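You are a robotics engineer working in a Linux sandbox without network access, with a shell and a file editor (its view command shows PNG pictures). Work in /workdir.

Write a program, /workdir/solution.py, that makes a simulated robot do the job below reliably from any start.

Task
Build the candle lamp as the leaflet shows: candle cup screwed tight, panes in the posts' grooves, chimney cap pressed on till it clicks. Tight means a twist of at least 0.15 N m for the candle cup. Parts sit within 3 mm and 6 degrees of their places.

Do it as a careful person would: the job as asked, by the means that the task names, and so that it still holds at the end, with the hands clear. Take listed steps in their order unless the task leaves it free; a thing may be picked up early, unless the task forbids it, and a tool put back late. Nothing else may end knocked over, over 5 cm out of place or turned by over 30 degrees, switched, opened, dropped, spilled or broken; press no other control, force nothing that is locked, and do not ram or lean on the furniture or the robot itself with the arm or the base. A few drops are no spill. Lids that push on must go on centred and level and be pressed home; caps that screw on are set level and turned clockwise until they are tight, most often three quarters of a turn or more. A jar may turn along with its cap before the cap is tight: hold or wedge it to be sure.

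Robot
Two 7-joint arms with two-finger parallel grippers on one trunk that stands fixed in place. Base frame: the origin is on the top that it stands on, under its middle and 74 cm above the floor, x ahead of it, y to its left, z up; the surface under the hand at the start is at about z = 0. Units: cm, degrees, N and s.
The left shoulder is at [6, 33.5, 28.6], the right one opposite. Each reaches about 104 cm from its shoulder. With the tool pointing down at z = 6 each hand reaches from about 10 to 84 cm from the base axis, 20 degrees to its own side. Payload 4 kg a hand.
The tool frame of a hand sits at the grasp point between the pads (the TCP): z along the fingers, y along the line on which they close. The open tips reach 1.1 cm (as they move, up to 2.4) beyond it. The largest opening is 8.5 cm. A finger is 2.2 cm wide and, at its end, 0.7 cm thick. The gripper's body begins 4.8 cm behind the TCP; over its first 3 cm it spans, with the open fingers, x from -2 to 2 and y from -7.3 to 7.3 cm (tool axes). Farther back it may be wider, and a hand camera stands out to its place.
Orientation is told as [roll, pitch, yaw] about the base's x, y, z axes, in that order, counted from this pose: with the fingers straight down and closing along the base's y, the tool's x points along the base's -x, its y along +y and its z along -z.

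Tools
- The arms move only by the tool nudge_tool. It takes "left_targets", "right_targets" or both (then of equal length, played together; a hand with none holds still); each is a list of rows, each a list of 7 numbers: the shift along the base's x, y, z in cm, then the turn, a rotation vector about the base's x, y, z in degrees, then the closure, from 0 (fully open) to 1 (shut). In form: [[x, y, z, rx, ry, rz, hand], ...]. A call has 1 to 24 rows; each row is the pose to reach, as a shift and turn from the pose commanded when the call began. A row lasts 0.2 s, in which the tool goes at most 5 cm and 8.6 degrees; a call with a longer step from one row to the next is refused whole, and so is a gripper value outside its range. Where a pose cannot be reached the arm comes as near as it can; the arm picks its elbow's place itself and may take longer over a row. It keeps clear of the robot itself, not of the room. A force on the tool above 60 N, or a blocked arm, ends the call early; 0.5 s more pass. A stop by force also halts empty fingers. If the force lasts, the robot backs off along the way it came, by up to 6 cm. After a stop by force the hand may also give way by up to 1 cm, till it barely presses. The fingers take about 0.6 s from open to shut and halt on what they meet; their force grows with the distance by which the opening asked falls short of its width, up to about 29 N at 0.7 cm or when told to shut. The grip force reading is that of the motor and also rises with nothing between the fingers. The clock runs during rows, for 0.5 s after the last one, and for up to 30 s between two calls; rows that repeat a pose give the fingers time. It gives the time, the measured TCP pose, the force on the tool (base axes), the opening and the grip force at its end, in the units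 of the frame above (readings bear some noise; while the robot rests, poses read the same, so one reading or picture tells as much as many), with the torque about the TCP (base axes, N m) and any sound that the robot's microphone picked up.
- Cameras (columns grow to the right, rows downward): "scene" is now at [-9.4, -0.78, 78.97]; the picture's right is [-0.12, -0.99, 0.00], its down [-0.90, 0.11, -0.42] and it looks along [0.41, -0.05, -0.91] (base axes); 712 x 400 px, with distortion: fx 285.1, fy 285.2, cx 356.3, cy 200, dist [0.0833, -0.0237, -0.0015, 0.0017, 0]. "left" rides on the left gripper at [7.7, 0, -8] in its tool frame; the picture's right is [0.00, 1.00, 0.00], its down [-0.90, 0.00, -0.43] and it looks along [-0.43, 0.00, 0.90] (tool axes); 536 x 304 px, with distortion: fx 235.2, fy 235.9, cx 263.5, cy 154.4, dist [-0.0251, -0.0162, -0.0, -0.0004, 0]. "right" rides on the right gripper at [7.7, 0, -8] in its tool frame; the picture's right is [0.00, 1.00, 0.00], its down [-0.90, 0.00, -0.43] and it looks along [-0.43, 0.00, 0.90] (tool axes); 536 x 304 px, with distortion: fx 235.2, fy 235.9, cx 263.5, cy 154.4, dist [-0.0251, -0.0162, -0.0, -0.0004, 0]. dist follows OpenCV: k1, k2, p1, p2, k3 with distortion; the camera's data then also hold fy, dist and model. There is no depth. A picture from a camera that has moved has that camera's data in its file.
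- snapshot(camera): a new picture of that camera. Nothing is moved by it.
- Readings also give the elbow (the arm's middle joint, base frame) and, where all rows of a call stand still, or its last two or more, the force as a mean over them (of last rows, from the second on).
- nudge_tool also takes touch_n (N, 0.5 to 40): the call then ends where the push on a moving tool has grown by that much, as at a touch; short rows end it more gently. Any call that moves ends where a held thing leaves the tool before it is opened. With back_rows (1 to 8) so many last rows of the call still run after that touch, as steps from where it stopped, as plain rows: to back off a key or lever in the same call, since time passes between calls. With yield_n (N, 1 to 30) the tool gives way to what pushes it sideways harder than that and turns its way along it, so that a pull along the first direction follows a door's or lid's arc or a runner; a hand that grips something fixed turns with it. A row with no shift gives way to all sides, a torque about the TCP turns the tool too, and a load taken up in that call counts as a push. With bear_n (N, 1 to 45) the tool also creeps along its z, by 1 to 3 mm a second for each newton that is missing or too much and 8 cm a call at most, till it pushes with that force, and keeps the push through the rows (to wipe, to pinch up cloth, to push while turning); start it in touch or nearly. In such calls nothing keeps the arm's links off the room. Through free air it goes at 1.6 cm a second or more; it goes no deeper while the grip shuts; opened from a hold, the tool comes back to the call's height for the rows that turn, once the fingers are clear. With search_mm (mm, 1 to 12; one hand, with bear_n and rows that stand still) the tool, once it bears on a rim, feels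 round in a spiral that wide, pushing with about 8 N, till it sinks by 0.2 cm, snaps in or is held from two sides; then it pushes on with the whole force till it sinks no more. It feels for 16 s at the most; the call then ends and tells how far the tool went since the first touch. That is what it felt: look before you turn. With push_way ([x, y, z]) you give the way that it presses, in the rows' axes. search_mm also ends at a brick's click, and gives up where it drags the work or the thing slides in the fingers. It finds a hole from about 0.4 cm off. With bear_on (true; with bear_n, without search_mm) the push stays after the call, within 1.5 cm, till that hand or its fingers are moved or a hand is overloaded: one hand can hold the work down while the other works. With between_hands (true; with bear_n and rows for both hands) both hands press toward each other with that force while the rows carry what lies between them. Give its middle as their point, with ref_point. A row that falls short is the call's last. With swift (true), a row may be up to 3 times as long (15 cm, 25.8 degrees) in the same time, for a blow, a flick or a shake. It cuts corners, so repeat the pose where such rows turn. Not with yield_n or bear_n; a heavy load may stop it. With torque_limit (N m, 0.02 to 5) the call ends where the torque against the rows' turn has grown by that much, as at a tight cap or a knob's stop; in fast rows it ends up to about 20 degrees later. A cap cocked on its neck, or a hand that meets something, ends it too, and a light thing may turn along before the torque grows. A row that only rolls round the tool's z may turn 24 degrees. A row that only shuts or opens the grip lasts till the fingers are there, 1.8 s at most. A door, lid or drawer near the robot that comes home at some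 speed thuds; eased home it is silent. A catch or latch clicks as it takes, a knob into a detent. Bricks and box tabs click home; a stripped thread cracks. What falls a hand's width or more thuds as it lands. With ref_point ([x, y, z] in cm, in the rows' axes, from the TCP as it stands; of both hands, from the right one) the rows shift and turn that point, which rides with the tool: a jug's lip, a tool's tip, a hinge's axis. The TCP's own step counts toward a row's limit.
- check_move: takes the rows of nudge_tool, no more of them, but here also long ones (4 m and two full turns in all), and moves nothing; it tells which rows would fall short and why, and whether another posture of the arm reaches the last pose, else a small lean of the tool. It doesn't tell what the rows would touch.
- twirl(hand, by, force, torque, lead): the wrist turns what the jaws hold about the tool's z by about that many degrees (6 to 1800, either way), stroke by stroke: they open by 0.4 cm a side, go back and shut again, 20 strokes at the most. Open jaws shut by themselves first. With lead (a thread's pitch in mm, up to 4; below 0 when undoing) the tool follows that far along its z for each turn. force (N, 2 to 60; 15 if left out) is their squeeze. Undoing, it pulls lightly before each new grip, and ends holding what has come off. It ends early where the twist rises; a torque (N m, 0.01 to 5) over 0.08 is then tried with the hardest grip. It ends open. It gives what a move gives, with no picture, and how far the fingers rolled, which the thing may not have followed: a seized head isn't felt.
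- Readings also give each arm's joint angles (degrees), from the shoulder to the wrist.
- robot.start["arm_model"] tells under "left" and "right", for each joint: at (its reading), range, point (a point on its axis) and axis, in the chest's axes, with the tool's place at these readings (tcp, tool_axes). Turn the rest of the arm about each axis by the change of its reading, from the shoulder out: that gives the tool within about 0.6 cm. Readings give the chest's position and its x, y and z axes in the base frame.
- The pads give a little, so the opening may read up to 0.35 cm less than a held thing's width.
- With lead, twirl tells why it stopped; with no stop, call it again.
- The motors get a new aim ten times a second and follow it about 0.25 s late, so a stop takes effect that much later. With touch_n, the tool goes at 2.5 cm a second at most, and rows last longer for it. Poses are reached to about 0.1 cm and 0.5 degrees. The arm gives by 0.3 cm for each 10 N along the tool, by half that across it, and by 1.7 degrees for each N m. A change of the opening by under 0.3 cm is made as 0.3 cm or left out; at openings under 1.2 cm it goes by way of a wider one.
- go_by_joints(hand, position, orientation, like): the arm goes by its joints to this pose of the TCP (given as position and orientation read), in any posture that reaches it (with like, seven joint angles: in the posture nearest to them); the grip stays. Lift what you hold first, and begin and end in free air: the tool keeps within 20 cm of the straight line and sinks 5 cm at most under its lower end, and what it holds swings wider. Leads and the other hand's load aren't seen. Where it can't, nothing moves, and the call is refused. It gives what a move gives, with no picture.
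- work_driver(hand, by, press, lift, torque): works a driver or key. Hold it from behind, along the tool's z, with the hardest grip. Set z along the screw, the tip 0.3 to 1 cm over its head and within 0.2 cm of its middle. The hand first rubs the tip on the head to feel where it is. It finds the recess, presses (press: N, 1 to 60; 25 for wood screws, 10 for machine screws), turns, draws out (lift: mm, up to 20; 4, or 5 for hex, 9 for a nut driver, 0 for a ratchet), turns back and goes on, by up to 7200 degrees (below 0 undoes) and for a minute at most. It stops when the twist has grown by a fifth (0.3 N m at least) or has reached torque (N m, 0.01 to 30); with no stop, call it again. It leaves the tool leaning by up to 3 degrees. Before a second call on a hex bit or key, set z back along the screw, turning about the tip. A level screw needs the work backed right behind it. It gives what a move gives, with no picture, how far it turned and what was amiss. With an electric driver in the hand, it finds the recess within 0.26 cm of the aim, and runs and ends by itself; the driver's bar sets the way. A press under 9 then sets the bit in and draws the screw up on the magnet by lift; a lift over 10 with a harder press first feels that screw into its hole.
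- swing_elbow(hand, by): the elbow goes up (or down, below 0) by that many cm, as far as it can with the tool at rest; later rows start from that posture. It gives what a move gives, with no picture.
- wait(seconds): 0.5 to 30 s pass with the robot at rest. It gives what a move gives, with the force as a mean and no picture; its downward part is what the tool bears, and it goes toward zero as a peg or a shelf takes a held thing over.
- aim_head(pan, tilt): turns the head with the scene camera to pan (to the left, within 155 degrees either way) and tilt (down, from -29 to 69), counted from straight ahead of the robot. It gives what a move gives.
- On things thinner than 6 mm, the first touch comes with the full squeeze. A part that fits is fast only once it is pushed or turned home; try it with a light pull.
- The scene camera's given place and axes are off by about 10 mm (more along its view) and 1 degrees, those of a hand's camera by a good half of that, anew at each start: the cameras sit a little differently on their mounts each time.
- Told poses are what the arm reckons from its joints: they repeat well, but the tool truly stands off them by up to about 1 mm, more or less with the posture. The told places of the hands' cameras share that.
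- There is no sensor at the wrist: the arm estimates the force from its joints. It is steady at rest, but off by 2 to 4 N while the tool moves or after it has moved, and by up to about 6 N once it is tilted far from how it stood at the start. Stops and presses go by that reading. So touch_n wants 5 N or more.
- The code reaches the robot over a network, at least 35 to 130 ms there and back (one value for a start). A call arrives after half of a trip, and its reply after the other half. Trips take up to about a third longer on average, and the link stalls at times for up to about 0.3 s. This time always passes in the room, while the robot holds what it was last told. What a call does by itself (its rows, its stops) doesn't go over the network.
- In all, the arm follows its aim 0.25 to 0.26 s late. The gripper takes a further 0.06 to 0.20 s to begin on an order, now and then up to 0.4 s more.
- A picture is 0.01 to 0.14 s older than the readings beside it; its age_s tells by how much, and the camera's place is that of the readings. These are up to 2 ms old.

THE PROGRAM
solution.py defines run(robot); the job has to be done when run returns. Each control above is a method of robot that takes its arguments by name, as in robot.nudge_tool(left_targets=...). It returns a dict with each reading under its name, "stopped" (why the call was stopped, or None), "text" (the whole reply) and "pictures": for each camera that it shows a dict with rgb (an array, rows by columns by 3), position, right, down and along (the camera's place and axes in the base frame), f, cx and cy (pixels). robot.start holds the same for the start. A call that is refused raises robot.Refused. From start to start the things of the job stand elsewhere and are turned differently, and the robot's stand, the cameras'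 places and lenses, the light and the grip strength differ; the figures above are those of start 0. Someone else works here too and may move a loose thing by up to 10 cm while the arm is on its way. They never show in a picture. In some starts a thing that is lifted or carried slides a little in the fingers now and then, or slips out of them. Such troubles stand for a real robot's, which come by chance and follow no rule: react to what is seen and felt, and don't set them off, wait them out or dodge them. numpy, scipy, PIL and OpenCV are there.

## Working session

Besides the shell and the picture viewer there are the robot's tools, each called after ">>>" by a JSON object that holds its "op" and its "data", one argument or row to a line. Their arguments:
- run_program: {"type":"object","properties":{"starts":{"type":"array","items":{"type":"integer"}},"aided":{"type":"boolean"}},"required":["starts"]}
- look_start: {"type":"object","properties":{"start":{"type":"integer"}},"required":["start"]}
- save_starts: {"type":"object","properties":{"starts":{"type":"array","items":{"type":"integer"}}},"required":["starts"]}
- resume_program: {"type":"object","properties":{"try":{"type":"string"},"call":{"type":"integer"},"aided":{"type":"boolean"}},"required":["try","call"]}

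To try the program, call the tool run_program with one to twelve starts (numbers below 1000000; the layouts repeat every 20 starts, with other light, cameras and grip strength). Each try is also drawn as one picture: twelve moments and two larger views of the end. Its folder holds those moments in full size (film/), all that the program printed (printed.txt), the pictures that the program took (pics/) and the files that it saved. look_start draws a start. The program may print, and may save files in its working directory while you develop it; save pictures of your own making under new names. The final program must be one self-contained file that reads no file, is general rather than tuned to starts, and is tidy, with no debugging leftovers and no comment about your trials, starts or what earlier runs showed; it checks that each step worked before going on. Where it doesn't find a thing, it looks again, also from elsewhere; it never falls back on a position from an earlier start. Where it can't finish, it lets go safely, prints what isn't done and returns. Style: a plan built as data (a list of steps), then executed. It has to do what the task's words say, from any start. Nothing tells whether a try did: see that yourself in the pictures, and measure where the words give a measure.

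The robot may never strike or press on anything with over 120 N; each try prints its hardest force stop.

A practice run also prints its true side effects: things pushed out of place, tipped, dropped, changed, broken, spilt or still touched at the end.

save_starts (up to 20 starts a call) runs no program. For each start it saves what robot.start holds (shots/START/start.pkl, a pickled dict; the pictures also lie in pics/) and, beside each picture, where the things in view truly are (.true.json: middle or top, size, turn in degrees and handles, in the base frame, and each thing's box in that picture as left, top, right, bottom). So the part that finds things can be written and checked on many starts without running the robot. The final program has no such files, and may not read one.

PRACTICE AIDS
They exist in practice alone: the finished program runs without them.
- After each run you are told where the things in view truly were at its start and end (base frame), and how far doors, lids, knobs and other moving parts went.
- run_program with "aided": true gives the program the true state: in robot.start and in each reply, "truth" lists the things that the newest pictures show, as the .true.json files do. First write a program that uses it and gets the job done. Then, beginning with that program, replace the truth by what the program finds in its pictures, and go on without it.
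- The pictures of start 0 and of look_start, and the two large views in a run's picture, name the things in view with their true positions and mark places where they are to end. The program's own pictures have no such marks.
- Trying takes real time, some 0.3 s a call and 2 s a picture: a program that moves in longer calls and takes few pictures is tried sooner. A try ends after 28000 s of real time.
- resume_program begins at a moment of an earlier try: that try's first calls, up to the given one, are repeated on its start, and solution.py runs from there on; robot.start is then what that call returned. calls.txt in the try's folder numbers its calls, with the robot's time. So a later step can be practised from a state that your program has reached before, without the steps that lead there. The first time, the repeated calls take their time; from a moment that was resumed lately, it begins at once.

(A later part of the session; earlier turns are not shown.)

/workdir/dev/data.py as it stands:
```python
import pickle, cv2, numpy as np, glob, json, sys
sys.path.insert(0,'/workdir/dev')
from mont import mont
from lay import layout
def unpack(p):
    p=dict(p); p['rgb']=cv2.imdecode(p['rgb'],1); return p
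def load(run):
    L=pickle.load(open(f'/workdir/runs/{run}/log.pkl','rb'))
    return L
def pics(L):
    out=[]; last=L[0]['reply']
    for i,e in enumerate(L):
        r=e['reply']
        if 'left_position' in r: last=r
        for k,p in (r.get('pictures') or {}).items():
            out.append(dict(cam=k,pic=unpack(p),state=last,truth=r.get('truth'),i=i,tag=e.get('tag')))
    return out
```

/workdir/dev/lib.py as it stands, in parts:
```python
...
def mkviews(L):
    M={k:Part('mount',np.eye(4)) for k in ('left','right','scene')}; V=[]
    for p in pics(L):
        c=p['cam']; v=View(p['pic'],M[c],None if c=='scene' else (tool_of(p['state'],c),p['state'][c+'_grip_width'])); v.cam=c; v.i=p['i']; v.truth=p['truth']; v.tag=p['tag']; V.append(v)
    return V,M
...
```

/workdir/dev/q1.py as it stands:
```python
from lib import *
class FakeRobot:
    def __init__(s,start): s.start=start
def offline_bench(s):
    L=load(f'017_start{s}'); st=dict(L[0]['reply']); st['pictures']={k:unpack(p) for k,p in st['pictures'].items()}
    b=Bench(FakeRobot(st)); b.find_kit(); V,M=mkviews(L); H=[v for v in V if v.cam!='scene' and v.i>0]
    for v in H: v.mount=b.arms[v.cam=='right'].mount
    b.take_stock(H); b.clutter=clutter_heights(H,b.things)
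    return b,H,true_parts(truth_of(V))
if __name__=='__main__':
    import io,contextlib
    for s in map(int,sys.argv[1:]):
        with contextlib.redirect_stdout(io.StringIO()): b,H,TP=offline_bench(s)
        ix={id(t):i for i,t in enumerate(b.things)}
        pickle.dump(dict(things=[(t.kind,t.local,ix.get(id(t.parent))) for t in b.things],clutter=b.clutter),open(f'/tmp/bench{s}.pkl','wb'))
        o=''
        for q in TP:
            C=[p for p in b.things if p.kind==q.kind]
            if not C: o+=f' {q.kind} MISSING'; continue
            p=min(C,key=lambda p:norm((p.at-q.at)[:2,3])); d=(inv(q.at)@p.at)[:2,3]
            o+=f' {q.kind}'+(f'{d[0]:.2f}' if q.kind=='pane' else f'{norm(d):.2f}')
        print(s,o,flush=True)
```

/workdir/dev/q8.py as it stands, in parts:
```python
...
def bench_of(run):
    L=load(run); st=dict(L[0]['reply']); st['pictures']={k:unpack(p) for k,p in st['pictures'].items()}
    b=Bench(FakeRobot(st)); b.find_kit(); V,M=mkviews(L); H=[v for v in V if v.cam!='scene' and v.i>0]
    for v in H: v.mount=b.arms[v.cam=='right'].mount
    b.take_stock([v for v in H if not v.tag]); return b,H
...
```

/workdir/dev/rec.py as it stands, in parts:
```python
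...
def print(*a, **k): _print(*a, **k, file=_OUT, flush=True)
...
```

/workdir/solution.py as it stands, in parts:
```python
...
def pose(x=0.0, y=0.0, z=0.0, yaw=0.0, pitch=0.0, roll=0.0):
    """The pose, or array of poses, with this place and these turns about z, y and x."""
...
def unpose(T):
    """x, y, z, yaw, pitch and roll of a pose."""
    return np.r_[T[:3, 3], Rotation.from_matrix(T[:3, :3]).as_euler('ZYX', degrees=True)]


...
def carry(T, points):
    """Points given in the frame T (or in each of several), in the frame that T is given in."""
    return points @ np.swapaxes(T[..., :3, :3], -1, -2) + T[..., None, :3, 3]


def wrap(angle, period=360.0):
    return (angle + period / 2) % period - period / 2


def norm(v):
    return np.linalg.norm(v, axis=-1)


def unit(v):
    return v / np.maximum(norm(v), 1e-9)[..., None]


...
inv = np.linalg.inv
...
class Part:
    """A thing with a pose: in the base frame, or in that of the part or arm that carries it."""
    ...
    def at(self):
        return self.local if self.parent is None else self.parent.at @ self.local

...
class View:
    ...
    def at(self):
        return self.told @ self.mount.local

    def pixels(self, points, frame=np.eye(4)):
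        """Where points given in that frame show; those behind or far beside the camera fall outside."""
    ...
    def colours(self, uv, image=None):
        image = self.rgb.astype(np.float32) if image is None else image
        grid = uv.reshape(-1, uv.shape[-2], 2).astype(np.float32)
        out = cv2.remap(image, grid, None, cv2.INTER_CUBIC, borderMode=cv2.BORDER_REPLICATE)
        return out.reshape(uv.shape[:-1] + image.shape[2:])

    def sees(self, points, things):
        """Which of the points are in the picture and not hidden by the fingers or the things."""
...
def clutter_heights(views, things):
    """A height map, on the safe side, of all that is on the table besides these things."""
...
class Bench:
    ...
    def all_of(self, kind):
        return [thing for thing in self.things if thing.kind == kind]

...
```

```bash
cd /workdir && python3 - <<'E'
import re,glob,numpy as np
np.set_printoptions(precision=3,suppress=True,linewidth=200)
S=[]
for f in sorted(glob.glob('runs/021_start*/out.txt')):
    cur=[];kind=''
    for l in open(f):
        if not l.startswith(' '): kind=l.split()[0]
        if 'miss' in l: cur.append([float(x) for x in re.findall(r'-?\d+\.\d*',l)])
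        if 'poke' in l:
            S.append((kind,cur,[float(x) for x in re.findall(r'-?\d+\.\d*',l)])); cur=[]
for n in range(3):
    A=np.array([c[n] for k,c,p in S if len(c)>n]); print(n,len(A),'rms xy',np.sqrt((A[:,:2]**2).sum(1).mean()),'rms rot',np.sqrt((A[:,3:]**2).mean(0)))
A=np.array([c[0]+c[1] for k,c,p in S if len(c)>1]); print('slope',[np.polyfit(A[:,i],A[:,6+i],1)[0].round(2) for i in (0,1,3,4,5)])
E
grep -c "stop" runs/021_start1/out.txt; grep -h "  stop" runs/021_start*/out.txt | awk '{print $4}' | sort -n | uniq -c | tr '\n' ';'; echo; sed -n '/^roof/,/^chimney/p' runs/021_start3/out.txt | cut -c1-130 | head -14;  sed -n '/^roof/,/^chimney/p' runs/021_start1/out.txt | grep -v miss| cut -c1-130 | head -28; sed -n '/^pane 4/,/^top/p' runs/021_start1/out.txt | cut -c1-130 
```

```text
0 111 rms xy 0.07531316001916315 rms rot [0.137 0.176 0.227]
1 90 rms xy 0.06048875010188993 rms rot [0.155 0.163 0.188]
2 64 rms xy 0.07245688373094719 rms rot [0.208 0.205 0.201]
slope [np.float64(-0.33), np.float64(-0.08), np.float64(0.03), np.float64(-0.32), np.float64(-0.35)]
28
      2 -0.13;      1 -0.12;      1 -0.11;      1 -0.1;      1 -0.03;      3 -0.02;     32 -0.01;     66 0.0;      7 0.01;      1 0.02;
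roof on the frame left 0.0 [ 49.33  17.3    6.85 164.11   0.     0.  ] 704.6
   sight roof 0.66 [0.02 0.05 0.08]
   grip 3.01 [ 0.01  0.12  0.    0.2   0.5  -0.2 ]
   held 0.62 [0.01 0.01 0.12]
   [stop] 405 stopped in row 4 (left hand): the held thing left the tool; the commanded pose is now the measured one
roof on the frame left 0.0 [ 49.33  17.3    6.85 164.11   0.     0.  ] 719.1
   sight roof 0.09 [ 0.4   0.11 -4.27]
  looking again for roof
  found roof [50.05 18.65] 0.86 0.56
roof on the frame left 0.0 [50.05 18.65  6.85 65.58  0.    0.  ] 732.3
   sight roof 0.49 [-0.02 -0.01  0.25]
   grip 2.94 [-0.04  0.03  0.03 -0.07 -0.1  -0.1 ]
   held 0.58 [-0.02 -0.05 -0.24]
   sight foot 0.83 [ 0.01 -0.01  0.07]
roof on the frame left 0.2 [39.9  27.61  6.85 19.21  0.    0.  ] 647.8
   sight roof 0.69 [-0.03 -0.    0.05]
   grip 3.01 [ 0.04  0.04  0.02  0.16 -0.2  -0.1 ]
   held 0.65 [ 0.   -0.05  0.32]
   sight foot 0.63 [-0.06  0.15  0.14]
   base [-0.01 -0.    0.   -0.1   0.    0.  ]
   in hand roof 0.61 [ 0.01  0.01  0.06 -2.74 -0.15  0.24] 0.7 [ 0.   -0.    0.05 -3.09 -0.13  0.14]
   spot [0. 0.]
     stop 0.7 probe -0.01 [-1.6 -0.4  1.9]
   poke [ 0.06 -0.05  0.68] [-1.6 -0.4  1.9]
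   spot [ 0.   -0.08]
     stop 0.63 probe 0.0 [-2.6 -1.6  4.4]
   poke [ 0.04 -0.03  0.67] [-2.6 -1.6  4.4]
   spot [0.   0.08]
     stop 0.66 probe 0.0 [-0.6 -2.8  1.5]
   poke [0.05 0.01 0.65] [-0.6 -2.8  1.5]
   spot [-0.1  0. ]
     stop 0.8 probe -0.01 [ 0.8 -0.6  2.1]
   poke [ 0.02 -0.05  0.78] [ 0.8 -0.6  2.1]
   sight foot 0.69 [0.06 0.   0.01]
   base [-0.    0.    0.   -0.07  0.    0.  ]
   in hand roof 0.6 [-0.    0.01  0.05 -2.86 -0.14  0.12] 0.73 [-0.01  0.    0.05 -3.27 -0.09 -0.01]
   spot [0. 0.]
     stop -0.11 probe -0.01 [-1.  -2.2  3.1]
   poke [ 0.02 -0.03 -0.07] [-1.  -2.2  3.1]
   sight foot 0.92 [ 0.03 -0.08 -0.08]
   placed 0.66 [ 0.01  0.01 -0.04  0.08 -0.04  0.38]
chimney cap clicked on left 6.9 [ 12.94  -0.31   2.55 140.    -8.     0.  ] 722.1
pane 4 in the grooves left 0.1 [ 38.82 -11.29  11.13  89.65   0.    -0.94] 574.9
   sight pane rack 0.64 [ 0.01 -0.05  0.3 ]
   grip 0.29 [-0.05 -0.01  0.02 -0.05  0.1  -0.14]
   held 0.52 [-0.08 -0.    0.  ]
   sight foot 0.57 [0.03 0.02 0.09]
   in hand pane 0.73 [-0.03 -0.03  0.    0.29 -0.12 -0.02] 0.75 [-0.11 -0.04  0.1   0.16 -0.58  0.01]
   spot [0. 0.]
     miss [-0.07  0.03 -0.02] [-0.04  0.3  -0.22]
     miss [ 0.03  0.05 -0.  ] [-0.07 -0.21  0.28]
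     miss [0.06 0.04 0.06] [ 0.43 -0.25 -0.22]
     stop 0.57 probe -0.01 [-0.5 -0.9  1.3]
   poke [-0.03 -0.07  0.53] [-0.5 -0.9  1.3]
   push [-0.02 -0.04  0.52] [-0.7 -0.9 -0.1]
   push [-0.01 -0.05  0.52] [-0.1 -0.1 -0.2]
   sight foot 0.52 [-0.    0.01  0.05]
   placed 0.94 [ 0.    0.03 -0.02  0.   -0.15  0.16]
top frame on the posts left 0.0 [  8.64 -16.24   2.49 -10.34   0.     0.  ] 617.7
```

```bash
cd /workdir && ls -l --time-style=full-iso solution.py runs/021_start*/{solution.py,log.pkl,film.png} | awk '{print $7,$9}'; du -sh runs; df -h /workdir | tail -1; cd dev; cat > q14.py <<'E'
from q8 import *
import io,contextlib
def truth_quarter(post,V):
    for v in V:
        for t in v.truth or []:
            if t['name']=='grooved post' and norm(np.array(t['centre'][:2])-post.at[:2,3])<1: return t['yaw']
D={}
for run in [f'017_start{s}' for s in (0,1,2,3,4,5,6,7,10,11,13,19)]+[f'{n}_start{s}' for n in ('020','021') for s in (1,3,5,7)]:
    with contextlib.redirect_stdout(io.StringIO()): b,H=bench_of(run)
    S=[v for v in H if not v.tag]; ix={id(t):i for i,t in enumerate(b.things)}
    D[run]=dict(things=[(t.kind,t.local,ix.get(id(t.parent))) for t in b.things],clutter=clutter_heights(S,b.things),mounts={a.side:(a.mount.local,a.mount.table) for a in b.arms},yaws=[truth_quarter(p,S) for p in b.all_of('post')])
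pickle.dump(D,open('/tmp/stock.pkl','wb'))
E
time python3 q14.py
```

```text
00:00:00.000000000 runs/021_start1/film.png
15:52:54.602886019 runs/021_start1/log.pkl
15:37:09.452556476 runs/021_start1/solution.py
00:00:00.000000000 runs/021_start3/film.png
15:54:51.950890308 runs/021_start3/log.pkl
15:37:10.372708491 runs/021_start3/solution.py
00:00:00.000000000 runs/021_start5/film.png
15:51:57.086883917 runs/021_start5/log.pkl
15:37:09.998654103 runs/021_start5/solution.py
00:00:00.000000000 runs/021_start7/film.png
16:01:08.306904064 runs/021_start7/log.pkl
15:37:09.758851486 runs/021_start7/solution.py
15:36:49.630127717 solution.py
785M	runs
/dev/vda        252G  2.4G   79G   3% /
real	4m24.160s
user	4m29.085s
sys	0m5.864s
```

```bash
cd /workdir && for n in 017 018 020; do ls -l --time-style=full-iso runs/${n}_start*/{solution.py,log.pkl} | awk '{print substr($7,1,8),$9}' | sed 's/runs.//' | sort | tr '\n' ' '; echo; done; cd dev; cat > q15.py <<'E'
from lib import *
D=pickle.load(open('/tmp/stock.pkl','rb'))
def stock(run):
    d=D[run]; V,M=mkviews(load(run)); H=[v for v in V if v.cam!='scene' and v.i>0]
    for k in d['mounts']: M[k].local,M[k].table=d['mounts'][k]
    T=[Part(k,l) for k,l,_ in d['things']]
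    for t,(_,_,p) in zip(T,d['things']): t.parent=None if p is None else T[p]
    return T,H,d
def dips(views,things,post):
    z=np.arange(3.0,12.1); ys=np.arange(-.7,.71,.1); lines=np.stack(np.broadcast_arrays(0.91,ys[:,None],z),-1); out=[]
    for q in range(4):
        pts=carry(post.at@pose(yaw=90*q),lines); R=[]
        for v in views:
            sight=unit((inv(post.at@pose(0,0,8,90*q))@v.at)[:2,3])
            if sight[0]>0.5:
                seen=v.sees(pts[[2,7,12]].reshape(-1,3),things).reshape(3,-1).all(0)
                if seen.sum()>=3:
                    g=np.log(v.colours(v.pixels(pts)).sum(-1).clip(0)+20)[:,seen]
                    left=np.maximum.accumulate(g,0); right=np.maximum.accumulate(g[::-1],0)[::-1]
                    R.append((np.median((np.minimum(left,right)-g)[4:11].max(0)),seen.sum(),sight[0]))
        out.append(R)
    return out
if __name__=='__main__':
  for run in D:
    T,H,d=stock(run); S=[v for v in H if not v.tag]; o=run[:3]+run[9:]
    for p,yaw in zip([t for t in T if t.kind=='post'],d['yaws']):
        p.local=p.local@pose(yaw=90*round(wrap(yaw-unpose(p.at)[3])/90))
        R=dips(S,T,p); o+=' | '+' '.join(f'{np.median([r[0] for r in x]):.2f}/{len(x)}' if x else '  -   ' for x in R)
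    print(o)
E
python3 q15.py
```

```text
13:07:29 017_start7/solution.py 13:07:30 017_start1/solution.py 13:07:30 017_start6/solution.py 13:07:31 017_start2/solution.py 13:07:39 017_start11/solution.py 13:07:40 017_start10/solution.py 13:07:42 017_start4/solution.py 13:07:43 017_start5/solution.py 13:07:51 017_start0/solution.py 13:07:53 017_start3/solution.py 13:07:54 017_start13/solution.py 13:07:55 017_start19/solution.py 13:08:11 017_start6/log.pkl 13:08:21 017_start7/log.pkl 13:08:23 017_start11/log.pkl 13:08:25 017_start10/log.pkl 13:08:27 017_start4/log.pkl 13:08:35 017_start1/log.pkl 13:08:36 017_start2/log.pkl 13:08:37 017_start0/log.pkl 13:08:39 017_start3/log.pkl 13:08:40 017_start13/log.pkl 13:08:40 017_start19/log.pkl 13:08:44 017_start5/log.pkl 
13:40:16 018_start1/solution.py 13:40:16 018_start3/solution.py 13:44:03 018_start3/log.pkl 13:44:18 018_start1/log.pkl 
15:13:42 020_start1/solution.py 15:13:42 020_start7/solution.py 15:13:43 020_start3/solution.py 15:13:43 020_start5/solution.py 15:25:26 020_start5/log.pkl 15:26:07 020_start1/log.pkl 15:26:29 020_start7/log.pkl 15:28:28 020_start3/log.pkl 
0170 | 0.94/2   -    0.05/6 0.09/5 | 0.37/1 0.68/8 0.06/3 0.05/2 | 0.31/1 0.82/3 0.05/10 0.05/2 |   -    0.94/2 0.05/6 0.02/1
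0171 | 1.17/2   -    0.06/3 0.06/6 |   -    0.84/5 0.05/4 0.08/2 | 0.95/2 0.83/2 0.04/8 0.06/4 | 1.03/1 0.85/2 0.04/7 0.05/2
0172 | 0.50/2   -    0.02/3 0.07/5 | 0.63/1 0.57/9 0.05/1 0.05/2 | 1.10/2 0.52/3 0.03/8 0.03/2 | 0.39/1 0.62/2 0.03/6 0.01/1
0173 | 1.10/2   -    0.04/6 0.06/5 |   -    0.35/7 0.04/3 0.12/1 | 0.86/1 0.92/3 0.04/9 0.03/4 | 0.19/1 1.07/2 0.04/7 0.06/1
0174 | 0.75/2   -    0.03/5 0.06/5 | 0.35/1 0.23/7 0.09/1 0.04/1 |   -    0.61/3 0.03/8 0.03/2 |   -    0.61/2 0.04/6   -   
0175 | 0.50/2   -    0.04/3 0.05/5 |   -    0.37/6 0.03/2 0.03/2 | 0.31/2 0.72/3 0.02/8 0.05/2 | 0.40/1 0.43/3 0.03/5 0.05/1
0176 | 0.80/2   -    0.04/6 0.07/6 | 0.59/1 0.80/8 0.05/4 0.10/1 | 0.75/1 0.91/3 0.03/8 0.05/3 | 0.17/1 1.06/2 0.04/7 0.05/1
0177 | 0.77/2   -    0.04/5 0.05/5 | 0.46/1 0.33/9 0.04/3   -    | 0.27/1 0.75/3 0.04/9 0.06/3 | 0.35/1 0.83/2 0.04/6 0.06/1
01710 | 0.87/1   -    0.07/3 0.06/6 | 0.24/1 0.56/4 0.05/5   -    | 0.36/3 0.56/1 0.06/5 0.06/4 | 0.21/1 0.56/3 0.04/5 0.06/1
01711 | 0.22/2 0.36/1 0.05/5 0.09/4 | 0.52/3 0.50/5 0.06/1 0.06/1 | 0.41/2 0.26/3 0.04/3 0.04/1 | 0.59/1 0.61/3 0.05/4 0.04/1
01713 | 0.67/3   -    0.03/3 0.07/5 | 0.20/1 0.18/5 0.06/3 0.09/2 | 0.48/2 0.49/4 0.03/6 0.03/2 | 0.49/2 0.45/3 0.04/3 0.04/1
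01719 | 0.16/1 0.22/1 0.03/5 0.05/3 | 0.28/1 0.24/5 0.04/3 0.06/1 | 0.17/1 0.30/2 0.03/6 0.02/2 | 0.50/1 0.51/4 0.03/5 0.02/2
0201 | 0.69/2   -    0.07/4 0.07/6 |   -    0.94/7 0.06/5 0.05/1 | 1.02/2 0.76/2 0.04/8 0.04/4 | 0.24/1 0.71/2 0.04/7 0.06/1
0203 | 0.88/2   -    0.04/6 0.05/6 | 0.53/1 0.53/9 0.04/3 0.08/2 | 0.79/1 0.77/3 0.04/10 0.06/3 | 0.29/1 0.96/2 0.04/6 0.07/1
0205 | 0.43/2   -    0.04/4 0.06/5 |   -    0.25/6 0.05/2 0.03/2 | 0.34/2 0.63/3 0.03/8 0.03/2 | 0.27/1 0.36/3 0.03/5 0.05/1
0207 | 0.66/2   -    0.04/6 0.08/5 | 0.60/1 0.28/10 0.07/3 0.03/1 | 0.42/1 0.74/3 0.03/9 0.05/3 | 0.23/1 0.74/2 0.05/6 0.07/1
0211 | 0.73/2   -    0.07/4 0.08/6 |   -    0.89/7 0.05/5 0.06/1 | 0.94/2 0.75/2 0.04/8 0.03/4 | 0.27/1 0.84/2 0.04/7 0.06/1
0213 | 1.00/2   -    0.04/6 0.05/6 |   -    0.46/9 0.04/3 0.13/2 | 0.78/1 0.93/3 0.03/10 0.05/4 | 0.15/1 0.93/2 0.04/6 0.07/1
0215 | 0.48/2   -    0.03/4 0.06/5 |   -    0.27/6 0.05/2 0.03/2 | 0.33/2 0.62/3 0.03/8 0.05/2 | 0.33/1 0.34/3 0.03/5 0.04/1
0217 | 0.73/2   -    0.04/6 0.07/5 | 0.57/1 0.32/10 0.06/3   -    | 0.33/1 0.71/3 0.04/9 0.07/3 | 0.15/1 0.74/2 0.06/6 0.08/1
```

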